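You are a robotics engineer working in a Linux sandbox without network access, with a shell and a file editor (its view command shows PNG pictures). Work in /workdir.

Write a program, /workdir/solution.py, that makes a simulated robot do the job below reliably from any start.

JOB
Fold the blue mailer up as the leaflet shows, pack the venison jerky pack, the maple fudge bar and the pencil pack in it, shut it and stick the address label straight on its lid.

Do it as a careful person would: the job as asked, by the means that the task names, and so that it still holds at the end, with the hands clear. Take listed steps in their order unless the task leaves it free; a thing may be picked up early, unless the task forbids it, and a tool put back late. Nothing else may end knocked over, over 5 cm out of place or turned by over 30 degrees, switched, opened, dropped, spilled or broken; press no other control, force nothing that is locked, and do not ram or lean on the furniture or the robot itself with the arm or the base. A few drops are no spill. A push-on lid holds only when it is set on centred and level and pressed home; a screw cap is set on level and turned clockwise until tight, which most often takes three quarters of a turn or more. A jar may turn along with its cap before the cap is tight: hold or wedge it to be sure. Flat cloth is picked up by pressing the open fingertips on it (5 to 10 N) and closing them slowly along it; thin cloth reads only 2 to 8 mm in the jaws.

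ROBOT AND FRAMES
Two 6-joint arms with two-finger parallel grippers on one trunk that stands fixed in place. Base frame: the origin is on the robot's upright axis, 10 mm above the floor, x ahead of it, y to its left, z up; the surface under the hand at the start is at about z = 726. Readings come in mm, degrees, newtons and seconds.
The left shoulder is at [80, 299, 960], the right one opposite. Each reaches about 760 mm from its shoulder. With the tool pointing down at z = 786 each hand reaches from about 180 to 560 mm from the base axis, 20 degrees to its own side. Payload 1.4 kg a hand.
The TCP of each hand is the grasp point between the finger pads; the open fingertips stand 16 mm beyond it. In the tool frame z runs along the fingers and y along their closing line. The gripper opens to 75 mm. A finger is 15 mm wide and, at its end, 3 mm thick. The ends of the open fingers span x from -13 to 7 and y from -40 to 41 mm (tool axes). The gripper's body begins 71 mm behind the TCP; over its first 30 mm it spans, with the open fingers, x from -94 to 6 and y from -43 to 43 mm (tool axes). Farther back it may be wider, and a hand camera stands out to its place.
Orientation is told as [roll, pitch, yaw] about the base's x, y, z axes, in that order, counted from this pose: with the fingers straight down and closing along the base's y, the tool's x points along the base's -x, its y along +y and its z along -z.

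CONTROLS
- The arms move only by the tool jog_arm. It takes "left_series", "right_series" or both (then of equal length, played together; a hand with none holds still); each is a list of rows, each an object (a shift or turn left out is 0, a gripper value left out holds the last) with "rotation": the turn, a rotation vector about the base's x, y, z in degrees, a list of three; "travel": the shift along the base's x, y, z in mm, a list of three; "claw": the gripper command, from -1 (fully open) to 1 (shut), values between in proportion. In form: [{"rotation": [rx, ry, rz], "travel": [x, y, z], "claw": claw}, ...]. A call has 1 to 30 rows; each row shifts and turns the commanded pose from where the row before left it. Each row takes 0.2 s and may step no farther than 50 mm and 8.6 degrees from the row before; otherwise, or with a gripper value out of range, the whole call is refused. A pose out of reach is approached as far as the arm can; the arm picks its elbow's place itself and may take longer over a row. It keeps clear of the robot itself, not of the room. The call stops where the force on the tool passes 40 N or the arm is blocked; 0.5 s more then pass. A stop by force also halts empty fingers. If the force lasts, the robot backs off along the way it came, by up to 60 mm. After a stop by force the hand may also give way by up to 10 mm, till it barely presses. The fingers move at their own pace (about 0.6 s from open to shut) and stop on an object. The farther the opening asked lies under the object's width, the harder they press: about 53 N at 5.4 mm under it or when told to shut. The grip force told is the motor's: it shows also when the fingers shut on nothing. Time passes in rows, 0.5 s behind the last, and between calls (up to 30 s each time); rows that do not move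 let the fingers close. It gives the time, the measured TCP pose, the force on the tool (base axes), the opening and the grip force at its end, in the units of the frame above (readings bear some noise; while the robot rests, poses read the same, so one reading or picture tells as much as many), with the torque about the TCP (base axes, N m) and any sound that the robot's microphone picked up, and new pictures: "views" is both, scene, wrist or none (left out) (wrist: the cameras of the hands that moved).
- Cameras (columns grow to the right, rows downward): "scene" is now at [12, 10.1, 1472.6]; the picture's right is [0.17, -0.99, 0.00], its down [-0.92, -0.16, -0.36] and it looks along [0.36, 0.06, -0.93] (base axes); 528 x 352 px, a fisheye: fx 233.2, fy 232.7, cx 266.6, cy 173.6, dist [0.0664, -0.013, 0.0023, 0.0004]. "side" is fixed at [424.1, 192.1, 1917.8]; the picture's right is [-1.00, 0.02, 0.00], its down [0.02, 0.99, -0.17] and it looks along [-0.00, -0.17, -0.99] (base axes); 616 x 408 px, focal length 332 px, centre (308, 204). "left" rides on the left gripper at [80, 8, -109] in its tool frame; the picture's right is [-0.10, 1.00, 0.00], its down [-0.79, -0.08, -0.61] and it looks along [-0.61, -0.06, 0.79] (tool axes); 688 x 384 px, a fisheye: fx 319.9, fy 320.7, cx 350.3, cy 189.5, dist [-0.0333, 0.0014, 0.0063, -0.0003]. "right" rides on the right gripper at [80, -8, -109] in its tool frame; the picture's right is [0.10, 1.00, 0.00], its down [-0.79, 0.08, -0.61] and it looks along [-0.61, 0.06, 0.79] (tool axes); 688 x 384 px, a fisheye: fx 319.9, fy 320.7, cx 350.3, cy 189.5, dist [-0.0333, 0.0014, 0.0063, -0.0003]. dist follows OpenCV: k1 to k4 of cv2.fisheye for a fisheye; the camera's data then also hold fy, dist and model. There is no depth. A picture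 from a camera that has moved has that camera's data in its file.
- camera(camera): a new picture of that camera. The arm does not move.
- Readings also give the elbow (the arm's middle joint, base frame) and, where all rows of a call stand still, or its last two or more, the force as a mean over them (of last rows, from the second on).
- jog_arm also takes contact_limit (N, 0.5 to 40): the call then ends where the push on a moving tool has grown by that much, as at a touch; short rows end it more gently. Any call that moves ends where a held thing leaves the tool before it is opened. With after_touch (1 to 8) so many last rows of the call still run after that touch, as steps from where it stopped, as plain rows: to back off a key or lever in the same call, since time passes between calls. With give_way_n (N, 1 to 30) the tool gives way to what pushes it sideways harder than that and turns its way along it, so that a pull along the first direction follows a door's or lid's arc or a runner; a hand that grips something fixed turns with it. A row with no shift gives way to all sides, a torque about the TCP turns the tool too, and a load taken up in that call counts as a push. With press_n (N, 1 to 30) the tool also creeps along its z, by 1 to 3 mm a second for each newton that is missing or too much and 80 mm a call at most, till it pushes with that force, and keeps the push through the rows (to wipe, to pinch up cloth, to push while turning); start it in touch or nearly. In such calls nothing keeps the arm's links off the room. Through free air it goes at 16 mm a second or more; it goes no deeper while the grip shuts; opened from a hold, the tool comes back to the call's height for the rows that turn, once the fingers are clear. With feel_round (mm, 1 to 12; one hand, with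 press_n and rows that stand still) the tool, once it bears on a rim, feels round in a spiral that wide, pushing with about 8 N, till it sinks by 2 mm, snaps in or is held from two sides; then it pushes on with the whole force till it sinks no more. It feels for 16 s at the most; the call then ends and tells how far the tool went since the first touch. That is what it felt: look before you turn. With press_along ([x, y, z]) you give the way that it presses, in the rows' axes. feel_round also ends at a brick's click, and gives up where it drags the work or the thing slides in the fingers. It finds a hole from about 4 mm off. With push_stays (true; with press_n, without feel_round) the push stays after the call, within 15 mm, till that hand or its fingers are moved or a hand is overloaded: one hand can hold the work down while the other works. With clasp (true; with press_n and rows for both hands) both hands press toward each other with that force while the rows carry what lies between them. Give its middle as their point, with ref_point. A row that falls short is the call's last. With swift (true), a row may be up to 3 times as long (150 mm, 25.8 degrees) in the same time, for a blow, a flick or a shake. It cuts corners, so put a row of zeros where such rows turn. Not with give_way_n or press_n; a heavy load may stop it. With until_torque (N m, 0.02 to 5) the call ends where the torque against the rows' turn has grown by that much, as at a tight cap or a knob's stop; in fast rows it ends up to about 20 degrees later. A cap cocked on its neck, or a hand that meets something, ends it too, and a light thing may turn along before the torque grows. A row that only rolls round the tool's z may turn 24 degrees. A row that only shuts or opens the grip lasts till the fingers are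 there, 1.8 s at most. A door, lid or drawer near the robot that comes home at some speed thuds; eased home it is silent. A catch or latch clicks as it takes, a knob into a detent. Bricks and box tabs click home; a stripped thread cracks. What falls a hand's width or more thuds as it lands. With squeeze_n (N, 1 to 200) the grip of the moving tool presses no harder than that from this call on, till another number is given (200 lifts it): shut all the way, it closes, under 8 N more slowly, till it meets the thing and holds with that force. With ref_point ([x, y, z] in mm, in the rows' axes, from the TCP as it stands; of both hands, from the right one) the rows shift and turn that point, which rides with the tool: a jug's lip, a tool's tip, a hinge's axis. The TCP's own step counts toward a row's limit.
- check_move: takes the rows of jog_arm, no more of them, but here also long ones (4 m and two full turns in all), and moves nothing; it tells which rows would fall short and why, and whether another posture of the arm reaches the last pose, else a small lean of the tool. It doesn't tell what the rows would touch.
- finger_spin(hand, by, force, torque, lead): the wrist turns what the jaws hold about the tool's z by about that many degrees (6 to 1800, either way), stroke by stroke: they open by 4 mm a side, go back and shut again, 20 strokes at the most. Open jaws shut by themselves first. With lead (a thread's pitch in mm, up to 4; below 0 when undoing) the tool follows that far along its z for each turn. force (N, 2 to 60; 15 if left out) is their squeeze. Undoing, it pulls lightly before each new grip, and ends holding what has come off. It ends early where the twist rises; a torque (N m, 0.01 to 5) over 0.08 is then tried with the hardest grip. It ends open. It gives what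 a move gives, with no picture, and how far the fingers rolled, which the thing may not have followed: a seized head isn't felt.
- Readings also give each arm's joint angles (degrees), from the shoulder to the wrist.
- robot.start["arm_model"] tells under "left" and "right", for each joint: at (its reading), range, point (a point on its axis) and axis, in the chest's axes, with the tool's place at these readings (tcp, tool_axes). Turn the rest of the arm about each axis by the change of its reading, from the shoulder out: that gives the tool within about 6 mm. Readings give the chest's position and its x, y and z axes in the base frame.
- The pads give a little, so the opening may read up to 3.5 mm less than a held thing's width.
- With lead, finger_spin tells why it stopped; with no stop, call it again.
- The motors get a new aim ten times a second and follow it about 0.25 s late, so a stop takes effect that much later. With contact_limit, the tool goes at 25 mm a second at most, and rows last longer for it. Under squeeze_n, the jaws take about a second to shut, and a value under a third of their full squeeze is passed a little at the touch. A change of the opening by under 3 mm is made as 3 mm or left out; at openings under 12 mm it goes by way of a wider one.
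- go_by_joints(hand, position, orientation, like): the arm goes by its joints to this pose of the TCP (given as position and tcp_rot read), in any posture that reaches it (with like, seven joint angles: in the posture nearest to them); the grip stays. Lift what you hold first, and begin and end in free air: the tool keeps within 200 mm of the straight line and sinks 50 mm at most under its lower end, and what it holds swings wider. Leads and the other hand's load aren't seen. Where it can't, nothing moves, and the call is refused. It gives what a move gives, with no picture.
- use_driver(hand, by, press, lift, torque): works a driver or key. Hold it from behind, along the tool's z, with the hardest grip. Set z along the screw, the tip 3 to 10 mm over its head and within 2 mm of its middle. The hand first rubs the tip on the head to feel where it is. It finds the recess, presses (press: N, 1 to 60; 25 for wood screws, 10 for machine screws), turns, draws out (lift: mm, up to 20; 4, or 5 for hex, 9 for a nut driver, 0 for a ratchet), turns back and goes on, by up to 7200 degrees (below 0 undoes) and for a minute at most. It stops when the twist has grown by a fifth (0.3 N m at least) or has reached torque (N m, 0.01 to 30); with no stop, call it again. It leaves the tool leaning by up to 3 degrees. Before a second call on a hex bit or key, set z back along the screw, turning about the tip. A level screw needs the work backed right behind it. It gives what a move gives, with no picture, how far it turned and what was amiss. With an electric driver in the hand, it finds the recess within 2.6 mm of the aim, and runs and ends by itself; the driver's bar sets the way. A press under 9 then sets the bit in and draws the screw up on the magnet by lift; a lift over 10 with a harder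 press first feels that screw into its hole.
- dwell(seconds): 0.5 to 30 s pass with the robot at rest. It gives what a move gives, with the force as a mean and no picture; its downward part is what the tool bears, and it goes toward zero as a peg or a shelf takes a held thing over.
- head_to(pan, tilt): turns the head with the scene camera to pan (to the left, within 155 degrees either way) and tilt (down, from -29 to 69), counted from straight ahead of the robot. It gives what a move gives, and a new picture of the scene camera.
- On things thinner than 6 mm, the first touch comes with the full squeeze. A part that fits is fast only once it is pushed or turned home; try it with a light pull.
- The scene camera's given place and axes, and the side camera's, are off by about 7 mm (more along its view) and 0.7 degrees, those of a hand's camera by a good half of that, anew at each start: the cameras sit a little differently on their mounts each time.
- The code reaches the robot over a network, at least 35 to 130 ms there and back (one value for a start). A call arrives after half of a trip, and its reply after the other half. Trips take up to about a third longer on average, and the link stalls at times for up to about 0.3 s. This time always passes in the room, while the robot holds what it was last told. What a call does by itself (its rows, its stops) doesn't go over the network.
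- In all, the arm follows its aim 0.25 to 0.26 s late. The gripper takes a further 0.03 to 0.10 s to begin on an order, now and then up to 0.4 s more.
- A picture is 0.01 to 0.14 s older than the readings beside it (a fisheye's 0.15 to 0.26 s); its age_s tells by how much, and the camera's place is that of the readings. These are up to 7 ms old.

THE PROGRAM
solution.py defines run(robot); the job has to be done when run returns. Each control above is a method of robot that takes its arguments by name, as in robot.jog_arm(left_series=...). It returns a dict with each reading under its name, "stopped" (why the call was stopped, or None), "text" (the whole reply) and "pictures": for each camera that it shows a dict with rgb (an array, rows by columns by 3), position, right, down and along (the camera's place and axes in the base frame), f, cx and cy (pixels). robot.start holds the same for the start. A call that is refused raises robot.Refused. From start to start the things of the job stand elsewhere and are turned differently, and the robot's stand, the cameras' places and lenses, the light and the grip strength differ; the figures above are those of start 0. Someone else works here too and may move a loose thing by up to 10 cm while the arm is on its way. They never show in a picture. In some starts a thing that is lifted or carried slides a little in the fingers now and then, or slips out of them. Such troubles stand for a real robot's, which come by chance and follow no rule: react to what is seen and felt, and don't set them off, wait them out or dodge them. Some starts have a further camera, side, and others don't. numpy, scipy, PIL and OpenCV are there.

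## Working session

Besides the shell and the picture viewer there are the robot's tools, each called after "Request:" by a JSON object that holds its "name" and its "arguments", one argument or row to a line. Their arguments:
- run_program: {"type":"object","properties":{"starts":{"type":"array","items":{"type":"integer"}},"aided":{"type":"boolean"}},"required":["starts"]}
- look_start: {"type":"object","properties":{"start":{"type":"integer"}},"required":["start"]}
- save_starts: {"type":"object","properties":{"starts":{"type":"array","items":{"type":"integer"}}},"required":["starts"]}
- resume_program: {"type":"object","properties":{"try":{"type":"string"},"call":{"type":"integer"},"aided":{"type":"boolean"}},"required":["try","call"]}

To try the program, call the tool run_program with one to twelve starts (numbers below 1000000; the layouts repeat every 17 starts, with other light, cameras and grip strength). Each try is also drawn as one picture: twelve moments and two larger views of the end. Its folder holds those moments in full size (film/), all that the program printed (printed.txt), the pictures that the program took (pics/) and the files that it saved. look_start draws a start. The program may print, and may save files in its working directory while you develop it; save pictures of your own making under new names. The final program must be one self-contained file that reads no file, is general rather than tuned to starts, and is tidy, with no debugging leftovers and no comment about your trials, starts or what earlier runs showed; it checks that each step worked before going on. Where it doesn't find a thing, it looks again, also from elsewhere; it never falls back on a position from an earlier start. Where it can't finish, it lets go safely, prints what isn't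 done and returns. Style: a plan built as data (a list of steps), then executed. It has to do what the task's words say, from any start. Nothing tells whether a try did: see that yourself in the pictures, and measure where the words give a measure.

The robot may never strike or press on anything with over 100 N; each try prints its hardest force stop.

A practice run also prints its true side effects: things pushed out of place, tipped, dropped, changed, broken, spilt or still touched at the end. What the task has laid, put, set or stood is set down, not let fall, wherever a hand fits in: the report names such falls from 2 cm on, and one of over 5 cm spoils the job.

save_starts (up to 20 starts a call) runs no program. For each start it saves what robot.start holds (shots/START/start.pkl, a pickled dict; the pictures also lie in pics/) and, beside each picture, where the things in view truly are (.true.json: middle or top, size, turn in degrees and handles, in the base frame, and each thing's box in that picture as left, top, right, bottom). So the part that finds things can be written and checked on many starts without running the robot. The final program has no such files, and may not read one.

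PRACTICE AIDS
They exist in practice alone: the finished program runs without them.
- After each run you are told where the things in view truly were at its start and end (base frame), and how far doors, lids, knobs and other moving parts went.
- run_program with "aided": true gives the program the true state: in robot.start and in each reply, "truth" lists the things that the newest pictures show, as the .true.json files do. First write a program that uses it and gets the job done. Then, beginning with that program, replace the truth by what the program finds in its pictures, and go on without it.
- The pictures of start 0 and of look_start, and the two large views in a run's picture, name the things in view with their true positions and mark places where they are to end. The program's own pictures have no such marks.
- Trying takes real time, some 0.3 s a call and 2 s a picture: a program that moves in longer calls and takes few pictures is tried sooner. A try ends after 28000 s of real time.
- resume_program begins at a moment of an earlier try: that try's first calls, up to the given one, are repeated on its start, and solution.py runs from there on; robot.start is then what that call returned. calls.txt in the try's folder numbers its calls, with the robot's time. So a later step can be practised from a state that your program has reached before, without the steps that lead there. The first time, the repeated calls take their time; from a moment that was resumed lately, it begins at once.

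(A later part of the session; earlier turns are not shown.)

```bash
cd /workdir && cat src/f_plan.py
```

```text
# ---------------------------------------------------------------- the acts of each step

go, fly, haul, bear_down, arrived, peek, sight, look_for, expect, listen, until, grip, holds, take, release = (
    partial(act, verb) for verb in ("move", "travel", "haul", "bear_down", "arrived", "peek", "sight", "look_for",
                                    "expect", "listen", "until", "grip", "holds", "take", "release"))
ONE_CARD, ONE_LABEL = (0.7, 9), (0.15, 3)


def pause(side, seconds):
    return Aim(side, rows=round(5 * seconds))


def swing(hinge, flat, up=UP):
    """Places on a flap that turns about its hinge from `flat` toward `up`, or `behind` it."""
    def place(angle, radius, behind=0.0):
        c, s = np.cos(angle * RAD), np.sin(angle * RAD)
        return hinge + np.multiply(flat, radius * c + behind * s) + np.multiply(up, radius * s - behind * c)

    return place


def sweep(start, end, pitch):
    return np.linspace(start, end, int(np.ceil(abs(end - start) / pitch)) + 1)


def press(side, place, force):
    return go(Aim(side, place + 7 * UP), Aim(side, place, pace=4), Aim(side, push=down(force)))


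def hold_down(side, place, force):
    return [press(side, place, 0), bear_down(side, force)]


def over(side, place, job):
    """A shut hand above the place where it is to hold the mailer down.  Near the robot it stands more upright."""
    lean = np.interp(job.belief.frame.to_base(place)[0], [330, 390], [0, 15])
    return Aim(side, place + 80 * UP, hold_rot(0, lean, side * 22), 0, TIP)


def lift_off(side, place, rise=80):
    return go(Aim(side, push=NO_PUSH), Aim(side, place + rise * UP))


def pinch_up(side, part, place, outward, rot, finger):
    """Press one fingertip down by a crease, catch the flap's edge with the other, and rock it up."""
    width = 2 * abs(finger[1])
    return [fly(Aim(side, place + 45 * UP, rot(3.2), width, finger)), peek(side),
            press(side, place, 22),
            go(Aim(side, place - 2 * np.array(outward), jaws=width - 18), pause(side, 1.2),
               Aim(side, rot=rot(-2), rows=18), squeeze_n=9),
            go(Aim(side, rot=rot(-35)), pause(side, 4)), expect({part: 20}),
            go(Aim(side, jaws=OPEN, rows=3), Aim(side, rot=rot(-10), push=NO_PUSH),
               Aim(side, place + 4 * np.array(outward) + 50 * UP), squeeze_n=200)]


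def start_front(job):
    return pinch_up(RIGHT, "front", [55, -61, 2.5], [0, -1, 0], lambda lean: hold_rot(90, lean), [0, -37.5, 16])


def fold_front(job):
    """Push the wall far over, so that it springs back to upright."""
    wall, hold, now = swing([70, -59, 1.5], [0, -1, 0]), [-38, 45, 3], job.belief.angle("front")

    def pushing(angle):
        rot = rot_y(25) @ hold_rot(90, np.interp(angle, [20, 90], [8, 0]))
        return Aim(RIGHT, wall(angle, 70, 1) - 15 * UP, rot, OPEN, [0, 37.5, 16], [0, 2.5 + angle / 30, 0], rows=3)

    first = np.clip(now - 15, 20, 80)
    entry = pushing(first).at + [0, -12, -4]
    return [fly(pushing(first)._replace(at=entry + 55 * UP), over(LEFT, hold, job)), peek(LEFT, RIGHT),
            *hold_down(LEFT, hold, 29),
            go(Aim(RIGHT, entry, pace=12), Aim(RIGHT, entry + [0, 12, 0], push=[0, 3, 0], pace=4),
               *map(pushing, sweep(first, 90, 10))),
            go(*[Aim(RIGHT, wall(a, 59, 1.5), push=wall(a, 0, -7) - wall(a, 0)) for a in sweep(100, 163, 10)],
               pause(RIGHT, 5)),
            expect({"front": 92, ("front ear", LEFT): -38, ("front ear", RIGHT): -38}),
            go(*[Aim(RIGHT, wall(a, 59, 1.5), push=NO_PUSH) for a in sweep(150, 85, 20)], Aim(RIGHT, wall(82, 110))),
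            lift_off(LEFT, hold)]


def fold_front_ear(side, job):
    part, hold = ("front ear", side), [-side * 125, 25, 3]
    tilt = rot_x(90 - job.belief.angle("front"))
    ear, now = swing([side * 95, -59, 1.5] + tilt @ (43.5 * UP), [side, 0, 0], [0, 1, 0]), job.belief.angle(part)

    def holding(angle, rise=0, **more):
        return Aim(side, ear(angle, 35) + rise * UP, hold_rot(side * (max(angle, 12) - 90)), **more)

    first = max(now, 12)
    return [fly(holding(now, 65, jaws=OPEN if now < 30 else 30, point=TIP), over(-side, hold, job)), peek(LEFT, RIGHT),
            *hold_down(-side, hold, 29), go(holding(now, pace=20)),
            go(holding(first, jaws=14, rows=4)), grip([side], 12, ONE_CARD, "the ear"),
            go(*map(holding, sweep(first, 144, 6)), pause(side, 5)), expect({part: 87}),
            go(*map(holding, sweep(138, 90, 6)), Aim(side, jaws=20, rows=2), holding(90, 65), squeeze_n=200),
            lift_off(-side, hold)]


def start_back_ear(side, job):
    return pinch_up(side, ("back ear", side), [side * 86, 85, 2.5], [side, 0, 0],
                    lambda lean: rot_y(side * lean) @ hold_rot(0, 24), [6, side * 35, 16])


def fold_back_ear(side, job):
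    part, hold = ("back ear", side), [-side * 55, 80, 3]
    ear, first = swing([side * 95, 85, 1.5], [side, 0, 0]), np.clip(job.belief.angle(part) - 15, 20, 80)
    rot = rot_y(side * 10) @ hold_rot(0, 20)

    def pushing(angle):
        return Aim(side, ear(angle, 50 + (angle - 20) / 18, 1) - 11 * UP, rot, 60, [6, -side * 30, 16])

    entry = pushing(first).at + [side * 14, 0, -2.7]
    return [fly(pushing(first)._replace(at=entry + 45 * UP), over(-side, hold, job)), peek(LEFT, RIGHT),
            *hold_down(-side, hold, 23),
            go(Aim(side, entry, pace=12), Aim(side, entry - [side * 13, 0, 0], pace=6), *map(pushing, sweep(first, 90, 10))),
            go(*[Aim(side, ear(a, 43)) for a in sweep(100, 150, 10)], pause(side, 5)), expect({part: 88}),
            go(*[Aim(side, ear(a, 43, 1.5)) for a in sweep(140, 80, 20)], Aim(side, [side * 110, 85, 100])),
            lift_off(-side, hold)]


def crank(side, angle, lean, rise=0, **more):
    """A hand at a back ear, by which it turns the back wall."""
    place = swing([side * 95, 59, 1.5], [0, 1, 0])(angle + 40, 46)
    return Aim(side, place + rise * np.array([0, -0.3, 1]), hold_rot(0, lean), **more)


def take_crank(side, angle, lean):
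    return [fly(crank(side, angle, lean, 55, jaws=34, point=TIP)), peek(side),
            go(crank(side, angle, lean, pace=15)), grip([side], 200, ONE_CARD, "the back ear")]


def at_wall(side, u, z, lean=None, jaws=None, **more):
    """A hand in the middle of a side wall, its wrist leaning outward."""
    return Aim(side, np.array([side * u, -4, z]), None if lean is None else rot_y(side * lean) @ hold_rot(0, 30), jaws, **more)


def has_clicked(job):
    return job.clicks >= 2


def seat_tabs(side):
    """Squeeze the inner wall's foot over its slots, ease the grip, and press on the wall's top with the palm."""
    def seating(lean, force):
        return [go(at_wall(side, 91, 16, 0, 18, point=TIP, pace=10), pause(side, 0.2), at_wall(side, 95, 14, 0, 0),
                   pause(side, 0.6), at_wall(side, 96, 14, lean, rows=3), pause(side, 0.6)),
                go(at_wall(side, 98, 9, rows=2), Aim(side, point=PALM, push=down(force)), pause(side, 1.6),
                   Aim(side, push=down(4)), squeeze_n=5),
                go(Aim(side, jaws=15), Aim(side, push=down(force)), pause(side, 0.8), Aim(side, push=NO_PUSH), squeeze_n=200)]

    return until(has_clicked, seating(-4, 22), seating(-6, 27), seating(-2, 30), seating(-5, 30))


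def leave_wall(side):
    return go(Aim(side, point=TIP, push=NO_PUSH, rows=3), Aim(side, jaws=30), at_wall(side, 95, 110, 0))


def roll_wall(side, meanwhile=()):
    """With a finger under the flap: raise the outer wall, bend the rest over the ears, and press the tabs home."""
    outer, inner = swing([98, 0, 1.5], [1, 0, 0]), swing([98, 0, 74.5], UP, [-1, 0, 0])

    def straddle(inside, outside=None, spread=1.0, **more):
        across = spread * np.array([65, -37.5]) if outside is None else np.subtract(outside, inside)
        jaws = min(norm(across), OPEN)
        return at_wall(side, *(inside + unit(across) * jaws / 2), np.arctan2(-across[1], across[0]) / RAD, jaws, **more)

    return [go(*[at_wall(side, *outer(angle, 130)[::2], pace=12) for angle in sweep(20, 50, 10)],
               *[at_wall(side, *outer(angle, 128)[::2], 30, pace=15) for angle in sweep(60, 97, 10)]),
            expect({("outer", side): 90}), listen(),
            go(at_wall(side, *inner(30, 52)[::2], pace=3), pause(side, 1.6)),
            go(*[straddle(inner(30, 50)[::2], spread=share, rows=2) for share in sweep(0.16, 1, 0.17)],
               straddle(inner(45, 52)[::2], pace=3), pause(side, 1.6)),
            go(*[straddle(inner(angle, 52)[::2], pace=5) for angle in (60, 75)]), *meanwhile,
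            expect({("ridge", side): 90, ("inner", side): 90, ("front ear", side): 90, ("back ear", side): 90}),
            go(straddle((44, 72), (104, 42), pace=5), straddle((47, 50), (99, 34), pace=6),
               straddle((58, 28), (99, 24), pace=6), straddle((68, 15), (100, 15), pace=6), pause(side, 0.4)),
            seat_tabs(side), leave_wall(side)]


def flap_is_raised(job):
    return job.belief.angle(("outer", LEFT)) > 3.5


def fold_left_wall(job):
    """The hands crank the back wall up by turns.  The right one keeps hold of it,
    and lifts the blank so that the left one gets under the side flap."""
    now = job.belief.angle("back")
    taken = 55 if now < 35 else min(now, 86)

    def holding(angle, **more):
        return crank(RIGHT, angle, angle - min(taken, 50), **more)

    def reaching_under(lift, roll):
        lifted = holding(92, pace=12, push=NO_PUSH)
        return [fly(at_wall(LEFT, 275, 30, 40, 0, point=TIP)), peek(LEFT, HEAD),
                go(lifted._replace(at=lifted.at + lift * UP, rot=rot_y(roll) @ lifted.rot)),
                go(at_wall(LEFT, 265, 12, 40, pace=15), at_wall(LEFT, 228, 11, pace=15), at_wall(LEFT, 229, 18),
                   holding(86, pace=12), Aim(RIGHT, push=down(8))),
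                holds(RIGHT, ONE_CARD, "the back ear"), expect({("outer", LEFT): 9, "back": 86}), peek(LEFT, HEAD)]

    taking = take_crank(RIGHT, taken, taken - min(taken, 50))
    folding = [go(*map(holding, sweep(taken, 92, 5))), expect({"back": 90}),
               until(flap_is_raised, reaching_under(45, 4), reaching_under(55, 7), reaching_under(65, 10)),
               *roll_wall(LEFT, [go(holding(91, push=down(12)))]),
               go(Aim(RIGHT, push=NO_PUSH, rows=3), Aim(RIGHT, jaws=14, rows=2), holding(91, rise=65))]
    if now >= 35:
        return taking + folding
    raising = [crank(LEFT, angle, 7 + angle - now) for angle in sweep(now, taken, 5)]
    leaving = go(Aim(LEFT, jaws=30, rows=3), crank(LEFT, taken, 40, 55), Aim(LEFT, [-150, -5, 110], hold_rot(0, 25, -20)))
    return [*take_crank(LEFT, now, 7), go(*raising), expect({"back": taken}), *taking,
            haul([raising[-1], holding(taken)], [leaving, *folding])]


def fold_right_wall(job):
    """The left hand tips the box by its left wall so that the right gets under its flap."""
    return [fly(at_wall(LEFT, 95, 105, 0, 34, point=TIP), at_wall(RIGHT, 266, 60, 30, 0, point=TIP)), peek(LEFT, RIGHT),
            go(at_wall(LEFT, 95, 35, pace=20)), grip([LEFT], 200, (5, 13), "the left wall"),
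            go(at_wall(LEFT, 103, 37, 14), at_wall(RIGHT, 255, 50), at_wall(RIGHT, 215, 50, pace=15),
               [at_wall(RIGHT, 220, 48), at_wall(LEFT, 95, 35, 0, rows=12)], Aim(LEFT, push=down(15))),
            *roll_wall(RIGHT), leave_wall(LEFT)]


def press_tabs(side, job):
    return [fly(at_wall(side, 93, 105, 0, 40, point=TIP)), peek(side), go(at_wall(side, 88, 16, pace=15)),
            seat_tabs(side), leave_wall(side)]


def nearer_hand(frame):
    return LEFT if frame.origin[1] > 0 else RIGHT


def approach(thing, aim, frame):
    """Come near a thing, and find it anew on the way."""
    return [fly(backed(aim, 120), frame=frame), sight(aim.side, thing),
            go(backed(aim, 60), pause(aim.side, 0.4), frame=frame), sight(aim.side, thing)]


def slide(pack, start, distance, job):
    """Put the fingertips down on a pack or behind it, and slide it sideways."""
    frame = job.places[pack]
    aim, _ = job.easiest([Aim(nearer_hand(frame), np.array(start), rot_z(flip) @ hold_rot(0, lean), 55, CORNER)
                          for lean in (10, 25, 35, 45) for flip in (0, 180)], frame, 40)
    slid = aim._replace(at=aim.at + [0, distance, 0])
    return [fly(aim._replace(at=aim.at + 40 * UP), frame=frame), sight(aim.side, pack),
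            go(aim._replace(pace=8), slid._replace(pace=6), slid._replace(at=slid.at + [0, -distance / 3, 40]), frame=frame),
            look_for(pack)]


def lay_in(pack, aim, job):
    """Put the pack on the stack, with the wrist leaning away from the open lid."""
    side, (_, width, height) = aim.side, pack.size
    level = CARD + height * len(job.facts.intersection(PACKS))
    laid = Aim(side, np.array([0, 7, level + aim.at[2] + 5]),
               hold_rot(side * 90, 12, side * np.arcsin(abs(aim.rot[0, 2])) / RAD), point=TIP)
    return [fly(backed(laid, 125 - level), load=[(x, 0, 12, 24) for x in (-40, 0, 40)]),
            holds(side, (width - 8, width + 8), f"the {pack.name}"), peek(-side, HEAD),
            go(backed(laid, 15, pace=15), laid._replace(pace=4)), release(Aim(side, jaws=width + 9, rows=4)),
            go(backed(laid, 20, pace=8), backed(laid, 110 - level))]


def pack_in(pack, job):
    if job.taken:
        return lay_in(*job.taken, job)
    if pack not in job.places:
        return [look_for(pack)]
    frame, width = job.places[pack], pack.size[1]
    side = nearer_hand(frame)
    aim, spare = job.easiest(
        [Aim(side, (3 + abs(front) / 2) * UP, rot_z(flip) @ hold_rot(side * 90, front, side * along), width + 22, TIP)
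         for front in (0, 5, -5, 10, -10) for along in (10, 20) for flip in (0, 180)], frame)
    toward = np.sign(frame.to_local(shoulder(side))[1])
    far = spare < 6 and norm((frame.origin - shoulder(side))[:2]) > 520
    for other in [other for other in PACKS if other != pack and other in job.places and other not in job.facts]:
        half = np.divide(other.size, 2)
        u, v, _ = frame.to_local(job.places[other].to_base(lattice(-half, half, 8))).T
        if (crowding := v[(abs(u) < 18) & (abs(v) < width / 2 + 15)]).size:
            return slide(pack, [0, 0, 9], -35 * np.sign(crowding.mean()), job)
        if far and np.any((abs(u) < 60) & (abs(v - 65 * toward) < 45)):
            return pack_in(other, job)
    if far:
        return slide(pack, [0, -toward * (width / 2 + 12), 7], 70 * toward, job)
    return [*approach(pack, aim, frame), go(backed(aim, 25), aim._replace(pace=7), frame=frame), arrived(side, -UP, 5),
            take(pack, aim, 6, (width - 8, width + 8)),
            go(backed(aim, 25, jaws=0, pace=7), backed(aim, 110, jaws=0), frame=frame),
            *lay_in(pack, aim, job)]


def is_packed(pack, job):
    """Note the packs that show inside the box; the next one laid in will hide them."""
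    inside = region(job.belief.frame, [-86, -55], [86, 55])
    for some, view in itertools.product(PACKS, job.views):
        colour, shown = view.from_above(pack_colour(view, some), job.belief.table + 30)
        if (colour * shown * inside).sum() * MAP_PITCH ** 2 > 0.3 * some.size[0] * some.size[1]:
            job.facts.add(some)
    return pack in job.facts


LID_HINGE = np.array([0, 59, 74.5])


def on_lid(u, lid, radius, above=0.0):
    return swing(LID_HINGE + [u, 0, 0], UP, [0, -1, 0])(lid, radius, above)


def on_tuck(lid, tuck, radius, above=0.0):
    return swing(on_lid(0, lid, 114.5), UP, [0, -1, 0])(lid + tuck, radius, above)


def at_tuck(place, lean=15, **more):
    """The corner of the shut right fingertip, at a place beside the thumb notch."""
    return Aim(RIGHT, np.add(place, [30, 0, 0]), hold_rot(90, lean, 30), 0, CORNER, **more)


def at_wing(side, fold, lid, out=48, high=66, **more):
    place = swing([side * 87, 0, high], [side, 0, 0], [0, -1, 0])(fold, out)
    return Aim(side, LID_HINGE + rot_x(lid) @ place, rot_x(lid) @ rot_z(side * (90 - fold)) @ hold_rot(0, 29), point=TIP, **more)


def leave_wing(side):
    return go(at_wing(side, 92, 45, jaws=12, rows=3), at_wing(side, 92, 45, 50, 100), Aim(side, [side * 125, -40, 115]),
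              Aim(side, [side * 190, -30, 165], hold_rot(side * 20, 30)))


def lower_lid(job):
    """Fold both wings and lead them into the box.  The right hand then takes over
    at the tuck flap and holds the lid down till its crease has set."""
    lid, folds = min(job.belief.angle("lid"), 45), {side: job.belief.angle(("wing", side)) for side in SIDES}

    def wings(share, lid, **more):
        return [at_wing(side, now + share * (92 - now), lid, **more) for side, now in folds.items()]

    return [fly(*wings(0, lid, out=80, high=120, jaws=34)), peek(LEFT, RIGHT),
            go(wings(0, lid, pace=12)), grip(SIDES, 200, ONE_CARD, "the lid's wing"),
            go(*[wings(0, angle) for angle in sweep(lid, 0, 5)], *[wings(share, 0) for share in sweep(0, 1, 0.045)],
               wings(1, 0, rows=8)),
            expect({("wing", side): 90 for side in SIDES}),
            go(*[wings(1, angle) for angle in sweep(0, 45, 3)]), expect({"lid": 60}),
            leave_wing(RIGHT),
            go(at_tuck([110, -45, 205]), at_tuck(on_tuck(45, 0, 38, 16)), at_tuck(on_tuck(45, 0, 38, 2), pace=8)),
            leave_wing(LEFT),
            go(*[at_tuck(on_tuck(angle, 0, 38, 2)) for angle in sweep(50, 90, 5)], pause(RIGHT, 5)),
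            go(*[at_tuck(on_tuck(angle, 0, 38, 2)) for angle in sweep(85, 40, 5)])]


PIN = np.array([-95, 15, 76])


def pin_box(aim):
    """Pin the box down by its left wall, with the right hand at the aim."""
    return [fly(Aim(LEFT, PIN + [-25, 0, 50], hold_rot(0, 0, -20), 0, TIP), aim), peek(LEFT, RIGHT),
            *hold_down(LEFT, PIN, 26)]


UNPIN = go(Aim(LEFT, push=NO_PUSH), Aim(LEFT, PIN + [-25, 0, 50]))


def crease_tuck(job):
    """Press the lid flat and bend the tuck flap over the front wall's edge."""
    lid, tuck, bent = job.belief.angle("lid"), job.belief.angle("tuck"), swing([0, -60, 74], [0, -1, 0], -UP)
    return [*pin_box(at_tuck(on_tuck(lid, tuck, 42, 30))),
            go(*[at_tuck(on_tuck(angle, tuck, 42, 2), pace=12) for angle in sweep(lid, 88, 6)],
               *[at_tuck(bent(angle, 42, 5), 15 + angle / 4, pace=8) for angle in sweep(max(tuck, 10), 50, 10)],
               pause(RIGHT, 4)),
            expect({"lid": 70, "tuck": 27}),
            go(at_tuck(bent(25, 50, 5), 20), at_tuck([0, -150, 70], 20, pace=12)), UNPIN]


def arch_lid(job, u, nearest):
    """Push the flap's edge toward the lid's hinge, so that flap and lid arch up."""
    edge = on_tuck(job.belief.angle("lid"), job.belief.angle("tuck"), 66) - LID_HINGE
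    reach, bearing = norm(edge), np.arctan2(-edge[1], edge[2]) / RAD

    def pushing(radius, **more):
        angle = np.interp(radius, [128, max(reach - 10, 130)], [80.5, bearing])
        return at_tuck(on_lid(u, angle, radius) - [0, 1, 11], np.clip(angle - 65, -5, 22), **more)

    return [*pin_box(pushing(reach + 30)),
            go(pushing(reach + 8), *[pushing(radius, pace=4, push=[0, 3, 0]) for radius in sweep(reach - 3, nearest, 8)],
               pause(RIGHT, 3))]


def curl_tuck(job):
    return [*arch_lid(job, -40, 118), expect({"lid": 68, "tuck": 47}),
            go(pause(RIGHT, 2), at_tuck([-40, -135, 80], push=NO_PUSH, pace=10)), UNPIN]


def shutting(lid, above=3, **more):
    """The left fingertip on the lid, in line with the right one so that the two do not turn the box."""
    return Aim(LEFT, on_lid(-8, lid, 82, above), hold_rot(0, 0, -33), 0, TIP, **more)


def close_lid(start):
    return [go(*[shutting(angle, pace=5) for angle in sweep(start, 90, 5)], Aim(LEFT, push=down(12)), pause(LEFT, 3)),
            expect({"lid": 91, "tuck": 89}), lift_off(LEFT, shutting(90).at, 60)]


def tuck_in(job):
    """Push the flap's edge back over the front wall and wedge it there with the
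    fingertip, down which it slides into the box as the left hand shuts the lid."""
    return [*arch_lid(job, 0, 106), expect({"lid": 55, "tuck": 112}), arrived(RIGHT, [0, 1, 0], 9),
            go(at_tuck([0, -46, 62], 20, pace=5), at_tuck([0, -49, 60], 20, push=NO_PUSH)), arrived(RIGHT, [0, 1, 0], 5),
            go(Aim(LEFT, push=NO_PUSH), Aim(LEFT, [-115, 20, 110]), shutting(0)._replace(at=[-115, 25, 160]),
               shutting(26), shutting(34), *[shutting(angle, pace=5) for angle in sweep(40, 64, 5)]),
            go([at_tuck([0, -54, 82], 20, pace=5), shutting(70)], at_tuck([0, -78, 100], 20), at_tuck([40, -90, 140], 20)),
            *close_lid(75)]


def press_lid(job):
    lid = job.belief.angle("lid")
    return [fly(shutting(lid, 45)), peek(LEFT), *close_lid(lid - 5)]


def peel_label(aim, frame):
    """Bend the end that overhangs the feeder up with one finger, pinch it, and peel the label off."""
    end = swing(np.array([0, -14, 0]), [0, -1, 0])

    def raising(angle, jaws, **more):
        return aim._replace(at=end(angle, 28) + rot_x(30) @ [0, jaws / 2 + 1, -16], **more)

    return [*approach(LABEL, aim, frame),
            go(aim._replace(pace=15), *[raising(angle, aim.jaws, pace=4) for angle in (0, 18, 36)],
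               raising(60, 0, rows=3)._replace(jaws=24), pause(aim.side, 0.4), frame=frame),
            take(LABEL, aim, 200, ONE_LABEL),
            go(*[Aim(aim.side, [0, v, z], pace=3) for v, z in ((-18, 19), (-10, 29), (0, 54), (0, 100))], frame=frame)]


def lay_label(aim):
    """Lower the label till its far end lies on the lid, pin that end, let go, and press the rest down."""
    side, spots = aim.side, [np.array([LABEL_U, v, 76]) for v in (30, 0, -30)]

    def holding(v, z, lean=30, **more):
        return Aim(side, [LABEL_U, v, z], rot_x(lean) @ aim.rot, point=aim.point, **more)

    return [fly(holding(-30, 180, 15), load=[(-25, 0, 50, 45)]),
            fly(Aim(-side, [-side * 90, 10, 140], hold_rot(-side * 90, 0, -side * 30), 0, CORNER)),
            holds(side, ONE_LABEL, "the label"), peek(-side),
            go(holding(-21, 121), holding(-23, 102, pace=4), holding(-26, 90, pace=3)),
            go(Aim(-side, spots[0] + 25 * UP)), press(-side, spots[0], 8),
            release(holding(-26, 93, jaws=12, rows=4)),
            go(holding(-70, 103, pace=4), holding(-85, 125), holding(-85, 150, 15)._replace(at=[side * 140, -70, 150])),
            *[some for last, spot in zip(spots, spots[1:]) for some in (
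                lift_off(-side, last, 20), press(-side, spot, 8), go(pause(-side, 0.6)))],
            lift_off(-side, spots[-1], 60)]


def stick_label(job):
    if job.taken:
        return lay_label(job.taken[1])
    if LABEL not in job.places:
        return [look_for(LABEL)]
    frame = job.places[LABEL]
    side = nearer_hand(frame)
    aim, _ = job.easiest([Aim(side, np.array([0, -50, -2]), hold_rot(-side * 90, 30, side * tilt), 40, [-8, 0, 16])
                          for tilt in (35, 28, 42, 20, 12)], frame, 130)
    return peel_label(aim, frame) + lay_label(aim)


def is_labelled(job):
    frame = job.belief.frame
    labels = [find_label(view, job.belief.table + LABEL_LEVEL, region(frame, [-55, -20], [55, 20])) for view in job.views]
    return any(label and abs(wrap(label.yaw - frame.yaw)) < 10 for label in labels)


LABEL_U = 20
UPRIGHT, SHUT = (82, 98), {"lid": (85, 100), "tuck": (70, 125)}
PLAN = [
    Step("find the blank and learn the arms' errors", lambda job: [act("calibrate")], test=lambda job: "calibrated" in job.facts),
    Step("lift the front wall's edge", start_front, {"front": (10, 120)}),
    Step("fold the front wall up", fold_front, {"front": (82, 105), **{("front ear", side): (-60, 120) for side in SIDES}}),
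    *[Step(f"fold the {NAME[side]} front ear in", partial(fold_front_ear, side), {("front ear", side): (70, 110)})
      for side in (RIGHT, LEFT)],
    *[step for side in (RIGHT, LEFT) for step in (
        Step(f"lift the {NAME[side]} back ear's edge", partial(start_back_ear, side), {("back ear", side): (10, 120)}),
        Step(f"fold the {NAME[side]} back ear in", partial(fold_back_ear, side), {("back ear", side): (70, 110)}))],
    Step("fold the back wall and the left wall", fold_left_wall, {"back": UPRIGHT, ("outer", LEFT): UPRIGHT}),
    Step("click the left wall's two tabs home", partial(press_tabs, LEFT), test=has_clicked, vital=False),
    Step("fold the right wall", fold_right_wall, {("outer", RIGHT): UPRIGHT}),
    Step("click the right wall's two tabs home", partial(press_tabs, RIGHT), test=has_clicked, vital=False),
    *[Step(f"pack the {pack.name}", partial(pack_in, pack), test=partial(is_packed, pack)) for pack in PACKS],
    Step("lead the lid's wings into the box", lower_lid, {"lid": (40, 100), **{("wing", side): (75, 110) for side in SIDES}}),
    Step("crease the tuck flap", crease_tuck, {"lid": (30, 100), "tuck": (14, 140)}),
    Step("bend the tuck flap farther", curl_tuck, {"lid": (30, 100), "tuck": (33, 140)}, vital=False),
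    Step("tuck the flap in", tuck_in, {"lid": (72, 100), "tuck": (75, 125)}),
    Step("press the lid shut", press_lid, SHUT),
    Step("stick the address label on the lid", stick_label, test=is_labelled),
    Step("leave the lid shut", press_lid, SHUT),
]


def run(robot):
    for step in Job(robot).perform(PLAN):
        print("Not done:", step.name)
```

```bash
cd /workdir && cat src/e_job.py
```

```text
# ---------------------------------------------------------------- carrying out a plan

# A step makes its acts from what is known by then.  It is done when the creases named in
# `folds` are seen within their ranges and its `test`, if any, holds.  The steps after a
# `vital` one cannot do without it.
Step = namedtuple("Step", "name acts folds test vital", defaults=({}, None, True))
Act = namedtuple("Act", "verb arguments options")
ATTEMPTS = 6
SLIP, TRAIL = 0.15, 13
ROOM = Frame([0, 0, 0], -90)


def act(verb, *arguments, **options):
    return Act(verb, arguments, options)


def aims_of(acts):
    """The aims of those acts that work on the mailer."""
    for verb, arguments, options in acts:
        if verb == "until":
            yield from aims_of(arguments[1])
        elif verb in ("move", "travel") and "frame" not in options:
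            for step in arguments:
                yield from [step] if isinstance(step, Aim) else step


class Needs:
    """The reach and the room that acts need round the mailer."""

    def __init__(self, acts):
        self.hands = []
        for side in SIDES:
            aims = itertools.accumulate(
                [Aim(side, jaws=0, point=TIP), *[aim for aim in aims_of(acts) if aim.side == side]],
                lambda before, aim: Aim(*[old if new is None else new for old, new in zip(before, aim)]))
            poses = [(np.vstack([hand_balls(round(aim.jaws)), WRIST_LINK]), aim.at - aim.rot @ aim.point, aim.rot)
                     for aim in aims if aim.at is not None and aim.rot is not None]
            if poses:
                balls = np.vstack([placed(*pose) for pose in poses])
                kept = np.unique(balls // 10, axis=0, return_index=True)[1]
                self.hands.append((side, *map(np.array, zip(*poses)), balls[kept], kept // len(poses[0][0])))

    def spare(self, frame, rig):
        """How many mm are left at the tightest place."""
        spares = [100]
        for side, shapes, tcps, rots, balls, owners in self.hands:
            balls = placed(balls, frame.origin, frame.axes)
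            joints, margins = inverse(side, frame.to_base(tcps), frame.axes @ rots)
            spares += [margins.min(), (rig.clutter.distance(balls[:, :3]) - balls[:, 3]).min()]
            for tight in {joint_margin(joints).argmin(), owners[body_gaps(balls).argmin()]}:
                spares += rig.belief.leeway(side, joints[tight], shapes[tight])
        return min(spares)


def between(start, end, share):
    """A frame on the mailer's way.  While it turns, it is drawn toward the robot, so that the lid swings clear."""
    turn = wrap(end.yaw - start.yaw)
    bow = [-2 * abs(turn) * share * max(0, 1 - share), 0, 0]
    return Frame(start.origin + share * (end.origin - start.origin) + bow, start.yaw + share * turn)


def apart(a, b):
    """By about how many mm a thing of the mailer's size differs between two frames."""
    return norm(a.origin - b.origin) + 2 * abs(wrap(a.yaw - b.yaw))


def carried(aims, start, goal, share, rise=0, **more):
    """Where hands that hold the mailer at the aims are at this share of its way, in the start's frame."""
    frame = between(start, goal, share)
    return [Aim(aim.side, start.to_local(frame.to_base(aim.at + rise * UP)), rot_z(frame.yaw - start.yaw) @ aim.rot, **more)
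            for aim in aims]


class Job(Rig):
    def __init__(self, robot):
        super().__init__(robot)
        self.table = None
        self.places = {}
        self.facts = set()
        self.taken = None  # the thing that was gripped last, and the aim at which it was
        self.earlier = self.views = None  # the belief and the pictures of the last look at the mailer

    # ---- looking

    def overview(self):
        self.travel(*[Aim(side, [side * 530, 240, 940], hold_rot(-side * 50), 0, TIP) for side in SIDES], frame=ROOM)
        return self.picture(HEAD)

    def find_blank(self):
        for pan in (0, 25, -25):
            self.call("head_to", pan=pan, tilt=66)
            view = self.overview()
            self.casts[HEAD] *= view.colour_cast()
            if self.belief.search(view, np.arange(-180, 180, 12)) > 0.4 and self.belief.update([view], 24) > 0.6:
                self.table, self.clutter = table_layout(view, self.belief)
                return
        raise Trouble("no flat blue mailer is to be seen")

    def viewpoints(self, side, frame, count=12):
        """Varied poses in which the hand's camera sees the blank, in an order that makes a short way."""
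        clearance, (eye, axes) = self.clearance_test(side, 0), self.belief.mounts[side]
        found = []
        for u, v, z, turn, front, out in self.random.uniform([-40, -120, 75, -60, -20, -15],
                                                             [240, 130, 200, 100, 45, 40], (3000, 6)):
            aim = Aim(side, [side * u, v, z], hold_rot(side * turn, front, side * out), 0, TIP)
            rot = frame.axes @ aim.rot
            tcp = frame.to_base(aim.at) - rot @ TIP
            joints, margin = inverse(side, tcp, rot)
            facing = rot @ axes[:, 2] @ unit(self.belief.frame.to_base([0, 60, 0]) - tcp - rot @ eye)
            if len(found) < count and margin > 24 and facing > 0.85 and clearance(joints) > 45:
                found.append((aim, joints))
        tour = [found.pop(np.argmax([aim.at[2] for aim, _ in found]))]
        while found:
            tour.append(found.pop(np.argmin([abs(joints - tour[-1][1]).max() for _, joints in found])))
        return [aim for aim, _ in tour]

    def calibrate(self):
        """Learn the errors of the arms from how their cameras see the flat blank."""
        belief = self.belief = Belief(self.belief.mounts)
        self.find_blank()
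        for side in SIDES:
            frame, fits = self.stage(), []
            for aim in self.viewpoints(side, frame):
                self.travel(aim, frame=frame, room=35)
                view = self.picture(side)
                self.casts[side] *= view.colour_cast() ** (1 / (1 + len(fits)))
                fits.append(belief.try_update([view], 50 if sum(fits) < 3 else 20, 0.7))
            if np.mean(fits) < 0.7:
                raise Trouble("the pictures of the blank do not agree with each other")
            view = self.overview()
            if belief.agreement([view]) < 0.88:
                raise Trouble("the blank has been moved")
        belief.fix_errors()
        self.table, self.clutter = table_layout(view, belief)
        self.note_places(view)
        self.earlier = belief.mean.copy()
        self.facts.add("calibrated")

    def spot(self, thing, view):
        if thing is LABEL:
            return find_label(view, self.belief.table + LABEL_LEVEL, grown(self.clutter.heights == FEEDER_HEIGHT, 25))
        return find_pack(view, thing, self.belief.table + TRAY_FLOOR, self.table)

    def note_places(self, view):
        self.places.update({thing: frame for thing in [*PACKS, LABEL] if (frame := self.spot(thing, view))})

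    def look_for(self, thing):
        """Find a thing anew: with the head's camera, or else with the hands' from all over the table."""
        self.places.pop(thing, None)
        self.note_places(self.overview())
        for side in SIDES[::-1] if thing is LABEL else SIDES:
            for u, v, turn in ((430, 330, 0), (330, 240, 0), (480, 230, 0), (380, 440, 0), (230, 350, 0), (170, 290, 90)):
                if thing not in self.places:
                    self.travel(Aim(side, [side * u, v, 940], hold_rot(side * turn, (v - 330) / 12), OPEN, TIP), frame=ROOM)
                    self.note_places(self.picture(side))
        if thing not in self.places:
            raise Trouble(f"the {thing.name} is nowhere to be seen")

    def sight(self, side, thing):
        """Check and sharpen a thing's place with the camera of the hand that is about to take it."""
        frame, seen = self.places[thing], self.spot(thing, self.picture(side))
        if seen:
            seen = self.places[thing] = Frame(seen.origin, frame.yaw + wrap(seen.yaw - frame.yaw, 180))
        else:
            self.look_for(thing)
        if not seen or apart(frame, seen) > 45:
            raise Trouble(f"the {thing.name} is not where it was")
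        vars(frame).update(vars(seen))  # the acts that follow refer to this very frame

    def stage(self):
        """A frame near the mailer round which both hands can move freely."""
        return Frame(np.clip(self.belief.frame.origin, [350, -100, 0], [430, 100, np.inf]), -90)

    def peek(self, *sides):
        """Check and sharpen the mailer's place with the cameras of the hands that are about to touch it."""
        self.belief.loosen(4, 4)
        if not self.belief.try_update([self.picture(side) for side in sides], 20, 0.55):
            raise Trouble("the mailer is not where it was")

    def inspect(self, parts=()):
        """Look at the mailer with all three cameras.  The creases of `parts` may be anywhere."""
        self.travel(*[Aim(side, [side * 165, -30, 190], hold_rot(side * 75, 0, side * 20), 0, TIP) for side in SIDES],
                    frame=self.stage())
        belief, views = self.belief, [self.picture(side) for side in NAME]
        self.move([Aim(side, [side * 270, -30, 190], pace=40) for side in SIDES], frame=self.stage())
        expected, tried = belief.mean.copy(), []
        for guess, widely in ((expected, False), (expected, True), (self.earlier, True)):
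            belief.mean = guess.copy()
            if widely:
                belief.search(views[1], np.arange(-60, 61, 10))
                belief.update(views, 30)
                for part in [*parts] * min(2, len(parts)):
                    belief.scan(views, part, np.arange(-48, 141, 4))
            belief.loosen(8, 8)
            fit, agreement = belief.update(views, 24), belief.agreement(views)
            quality = min(fit + 0.1, agreement)
            tried.append((agreement + fit / 2 - 0.02 * widely, quality, belief.mean, belief.cov))
            if quality > 0.92:
                break
        _, quality, belief.mean, belief.cov = max(tried, key=lambda entry: entry[0])
        if quality < 0.7:
            raise Trouble("the mailer does not look as it should")
        self.earlier, self.views = belief.mean.copy(), views

    # ---- keeping the mailer where the hands can work on it

    def easiest(self, aims, frame, lift=0):
        """The first of the aims with enough reach and room, or else the best, and the mm that it has to spare."""
        clearance = self.clearance_test(aims[0].side, aims[0].jaws)

        def spare(aim, place):
            joints, margin = joints_for(aim._replace(at=place), frame)
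            return min(12, margin, *self.belief.leeway(aim.side, joints, hand_balls(round(aim.jaws))), clearance(joints) + 35)

        spares = [min(spare(aim, place) for place in (aim.at, aim.at + lift * UP, backed(aim, 120).at)) for aim in aims]
        return aims[np.argmax(spares)], max(spares)

    def better_place(self, needs, enough):
        """A better place for the mailer, if the first of the coming needs is not met where it lies."""
        start = self.belief.frame
        card = start.to_local(card_points(*self.belief.poses()))

        def lying(frame):
            return min(self.clutter.distance(frame.to_base(card)).min(), within(self.table, frame.origin) - 50)

        def merit(pose, ahead=len(needs)):
            frame = Frame([*pose[:2], start.origin[2]], pose[2])
            spare = [min(lying(between(start, frame, share)) + 8 for share in (0.3, 0.5, 0.7)), lying(frame)]
            spare += [some.spare(frame, self) for some in needs[:ahead]]
            weights = np.r_[1, 1, 1, 0.12 * 0.8 ** np.arange(ahead - 1)]
            askew = max(0, abs(frame.yaw + 90) - 45)
            return weights @ sum(np.clip(spare, -40 - 60 * (weights == 1), limit) for limit in (0, 8, 16, 26)) \
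                - 0.05 * apart(start, frame) - 10 * askew

        if min(needs[0].spare(start, self), lying(start) + 5) > enough:
            return None
        here = np.array([*start.origin[:2], start.yaw])
        guesses = sorted(self.random.uniform([280, -220, -135], [480, 120, -45], (900, 3)), key=partial(merit, ahead=1))
        guesses = [here, *sorted(guesses[-40:], key=merit)[-3:]]
        x, y, yaw = best = max((climb(merit, guess, [20, 20, 8], 2) for guess in guesses), key=merit)
        return Frame([x, y, start.origin[2]], yaw) if merit(best) > merit(here) + 8 else None

    def make_room(self, coming):
        """Shift the mailer till the first of the coming lists of acts fits."""
        needs = [Needs(acts) for acts in coming]
        for enough in (4, 2, 0, -2, -6):
            goal = self.better_place(needs, enough)
            if not goal:
                return
            self.shift(goal)
            self.inspect()

    def haul(self, aims, acts):
        """Take the mailer, which is held at the aims, to where the acts fit, and carry them out."""
        start, goal = self.belief.frame, self.better_place([Needs(acts)], 8)
        if goal:
            self.belief.expect_at(goal)
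            self.move(*[carried(aims, start, goal, share, pace=6) for share in np.linspace(0.25, 1, 4)], frame=start)
        self.carry_out(acts)

    def handles(self, sides, spots, jaws, goal):
        """The aims at the spots from which the hands can best take the mailer to the goal, and the mm that they have to spare."""
        frames = [between(self.belief.frame, goal, share) for share in (0, 0.6, 1.25)]
        card = frames[0].to_local(card_points(*self.belief.poses()))
        standing = cKDTree(np.vstack([card[card[:, 2] > spots[0][2] + 20], [0, 0, -500]]))

        def rated(aim):
            needs = Needs([act("move", aim, aim._replace(at=aim.at + 45 * UP))])
            hand = placed(hand_balls(jaws), aim.at - aim.rot @ TIP, aim.rot)
            beside = (standing.query(hand[:, :3] + [[0 * UP], [45 * UP]])[0] - hand[:, 3]).min()
            arms = [arm_balls(forward(aim.side, joints_for(aim, frame)[0]), hand_balls(jaws)) for frame in frames]
            return aim, min(25, beside + 10, *[needs.spare(frame, self) for frame in frames]), arms

        def merit(choice):
            _, spares, arms = zip(*choice)
            spares = [*spares, *[min(25, *map(gap, *pair)) for pair in itertools.combinations(arms, 2)]]
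            return min(spares) + 0.1 * sum(spares)

        options = [[rated(Aim(side, np.multiply(spot, [side, 1, 1]), hold_rot(side * turn, front, side * out), jaws, TIP))
                    for spot in spots for front in (0, 15, 30, -15)
                    for turn, out in ([(0, 0)] if jaws else itertools.product((0, 40, 80), (5, 20)))] for side in sides]
        aims, spares, _ = zip(*max(itertools.product(*options), key=merit))
        return aims, min(spares)

    def shift(self, goal):
        """Take the mailer by its side walls to the goal, or else slide it with fingertips pressed on it."""
        belief, start = self.belief, self.belief.frame
        shut = belief.angle("lid") > 30
        walls = [side for side in SIDES if belief.angle(("outer", side)) > 80 and not shut]
        flat = [(150, 0, 3), (115, 25, 3), (215, 0, 3), (60, 0, 3), *([(70, 165, 3)] if belief.angle("back") < 10 else [])]
        for goal in [between(start, goal, share) for share in (1, 0.6, 0.35)]:
            aims, spare = (self.handles(walls, [(95, -5, 52), (95, -35, 52)], 34, goal) if walls else
                           self.handles(SIDES, [(72, 25, 77)] if shut else flat, 0, goal))
            if spare > -3:
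                break
        hands = partial(carried, aims, start, goal)
        self.travel(*hands(0, 45, jaws=aims[0].jaws, point=TIP))
        self.peek(*[aim.side for aim in aims])
        if walls:
            self.move(hands(0, pace=12), frame=start)
            self.grip(walls, 200, (5, 13), "a side wall")
            belief.expect_at(goal)
            self.move(*[hands(share, 4, pace=10) for share in np.linspace(0, 1, 5)], hands(1, rows=3),
                      hands(1, jaws=34, rows=3), hands(1, 45), frame=start)
            return
        # The fingertips slip on the card, and the soft arms trail behind while they pull.
        far = 1 + SLIP
        leads = [TRAIL * unit(end.at - aim.at) * min(1, norm(end.at - aim.at) / 8) for aim, end in zip(aims, hands(far))]
        pulls = [[aim._replace(at=aim.at + lead) for aim, lead in zip(hands(share, 5, pace=7), leads)]
                 for share in np.linspace(0, far, 5)]
        self.move(hands(0, 5, pace=12), frame=start)
        belief.expect_at(goal)
        self.move(hands(0, 5, rows=6), *pulls, pulls[-1], hands(far, 5, rows=2), frame=start, press_n=3, press_along=[0, 0, -1])
        self.move(hands(far, 50), frame=start)
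        for side in SIDES:
            self.settle(side)

    # ---- the other acts

    def expect(self, angles):
        for part, angle in angles.items():
            self.belief.expect(part, angle, 8)

    def listen(self):
        self.clicks = 0

    def until(self, test, *ways):
        """Try one list of acts after the other till the test holds."""
        for acts in ways:
            if not test(self):
                self.carry_out(acts)

    def bear_down(self, side, force):
        """Press down with this force; how far the joints must be wound up for it is felt on the way."""
        self.move(Aim(side, push=down(force - 8)))
        self.move(Aim(side, push=down(force - 8 + np.clip(force - norm(self.arms[side].force), 0, 12)), rows=2))

    def arrived(self, side, way, slack):
        """Check that the hand has got as far along this way as it was to go."""
        if self.arms[side].lag @ self.belief.frame.axes @ way > slack:
            raise Trouble(f"something is in the {NAME[side]} hand's way")

    def holds(self, side, widths, what):
        if not widths[0] <= self.arms[side].opening <= widths[1]:
            self.taken = None
            raise Trouble(f"the {NAME[side]} hand does not hold {what}")

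    def grip(self, sides, squeeze, widths, what, jaws=0):
        """Close the jaws, wait till they stand still, and check the width of what they hold."""
        for _ in range(8):
            before = [self.arms[side].opening for side in sides]
            self.move([Aim(side, jaws=jaws, rows=2) for side in sides], squeeze_n=squeeze)
            if np.allclose(before, [self.arms[side].opening for side in sides], atol=0.35):
                break
        for side in sides:
            self.holds(side, widths, what)

    def take(self, thing, aim, squeeze, widths):
        self.grip([aim.side], squeeze, widths, f"the {thing.name}")
        self.taken = thing, aim

    def release(self, aim):
        self.move(aim, squeeze_n=200)
        self.taken = None

    def put_back(self):
        thing, aim = self.taken
        frame = self.places[thing]
        self.travel(backed(aim, 120, jaws=None), frame=frame)
        self.move(backed(aim, 2, jaws=None, pace=10), backed(aim, 2, rows=4), backed(aim, 120), frame=frame)

    def draw_clear(self, side, laden):
        """If the hand is close to something, move it a little along the freest way."""
        arm, posture = self.arms[side], self.posture(side)
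        clearance = self.clearance_test(side, arm.opening)
        tips = [posture.tcp + posture.rot @ [0, y * arm.opening / 2, 12] for y in SIDES]

        def freedom(shift):
            way = [inverse(side, posture.tcp + share * shift, posture.rot) for share in (0.3, 0.6, 1)]
            crossed = sum(card_depth(tip, shift[None], *self.belief.poses())[0] < 1.2 for tip in tips)
            spare = sum(min(clearance(joints), 15) + 5 * min(margin, 0) for joints, margin in way)
            return spare - 60 * crossed - norm(shift[:2]) / 3

        if clearance(inverse(side, *posture[:2])[0]) < 12:
            ways = [UP, -posture.rot[:, 2], (0, -side, 0), (0, -2 * side, -0.8), (-1, 0, 0), (-1, 0, -0.8), (-1, -side, 0)]
            shift = max((35 * np.add(way, UP) for way in (ways[:1] if laden else ways)), key=freedom)
            self.move(Aim(side, self.place_of(side, ROOM) + shift @ ROOM.axes, pace=10), frame=ROOM)

    def withdraw(self):
        """Let go of the mailer and draw the hands away from it.  A hand that has a firm hold goes last."""
        for side, arm in sorted(self.arms.items(), key=lambda item: item[1].opening - item[1].wanted.jaws):
            laden = self.taken and self.taken[1].side == side
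            if not laden:
                with suppress(Trouble):
                    self.move(Aim(side, point=TIP, push=NO_PUSH),
                              Aim(side, jaws=min(OPEN, arm.opening + 14) * (arm.opening > 1), rows=2), squeeze_n=200)
            for _ in range(3):
                with suppress(Trouble):
                    self.draw_clear(side, laden)

    # ---- steps

    def carry_out(self, acts):
        for verb, arguments, options in acts:
            getattr(self, verb)(*arguments, **options)

    def is_done(self, step):
        folded = all(low <= self.belief.angle(part) <= high for part, (low, high) in step.folds.items())
        return folded and (step.test is None or step.test(self))

    def attempt(self, step, later):
        if "calibrated" in self.facts and not self.taken:
            self.make_room([coming.acts(self) for coming in [step, *later]])
        self.views = None
        self.carry_out(step.acts(self))

    def achieve(self, step, later):
        """Attempt a step till a look at the mailer shows that it is done."""
        attempts, known = 0, len(self.facts)
        for _ in range(3 * ATTEMPTS):
            try:
                if "calibrated" in self.facts and not self.views:
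                    self.inspect(step.folds)
                if self.is_done(step):
                    return True
                if attempts >= (ATTEMPTS if step.vital else 1) + 2 * (len(self.facts) - known):
                    break
                attempts += 1
                self.attempt(step, later)
            except Trouble as trouble:
                print(f"{step.name}: {trouble}")
                self.views = None
                self.withdraw()
        if self.taken:
            with suppress(Trouble):
                self.put_back()
        return False

    def perform(self, plan):
        """Carry the steps out in their order; returns those that are not done."""
        undone = []
        for number, step in enumerate(plan):
            if any(earlier.vital for earlier in undone) or not self.achieve(step, plan[number + 1:number + 9]):
                undone.append(step)
        return undone
```

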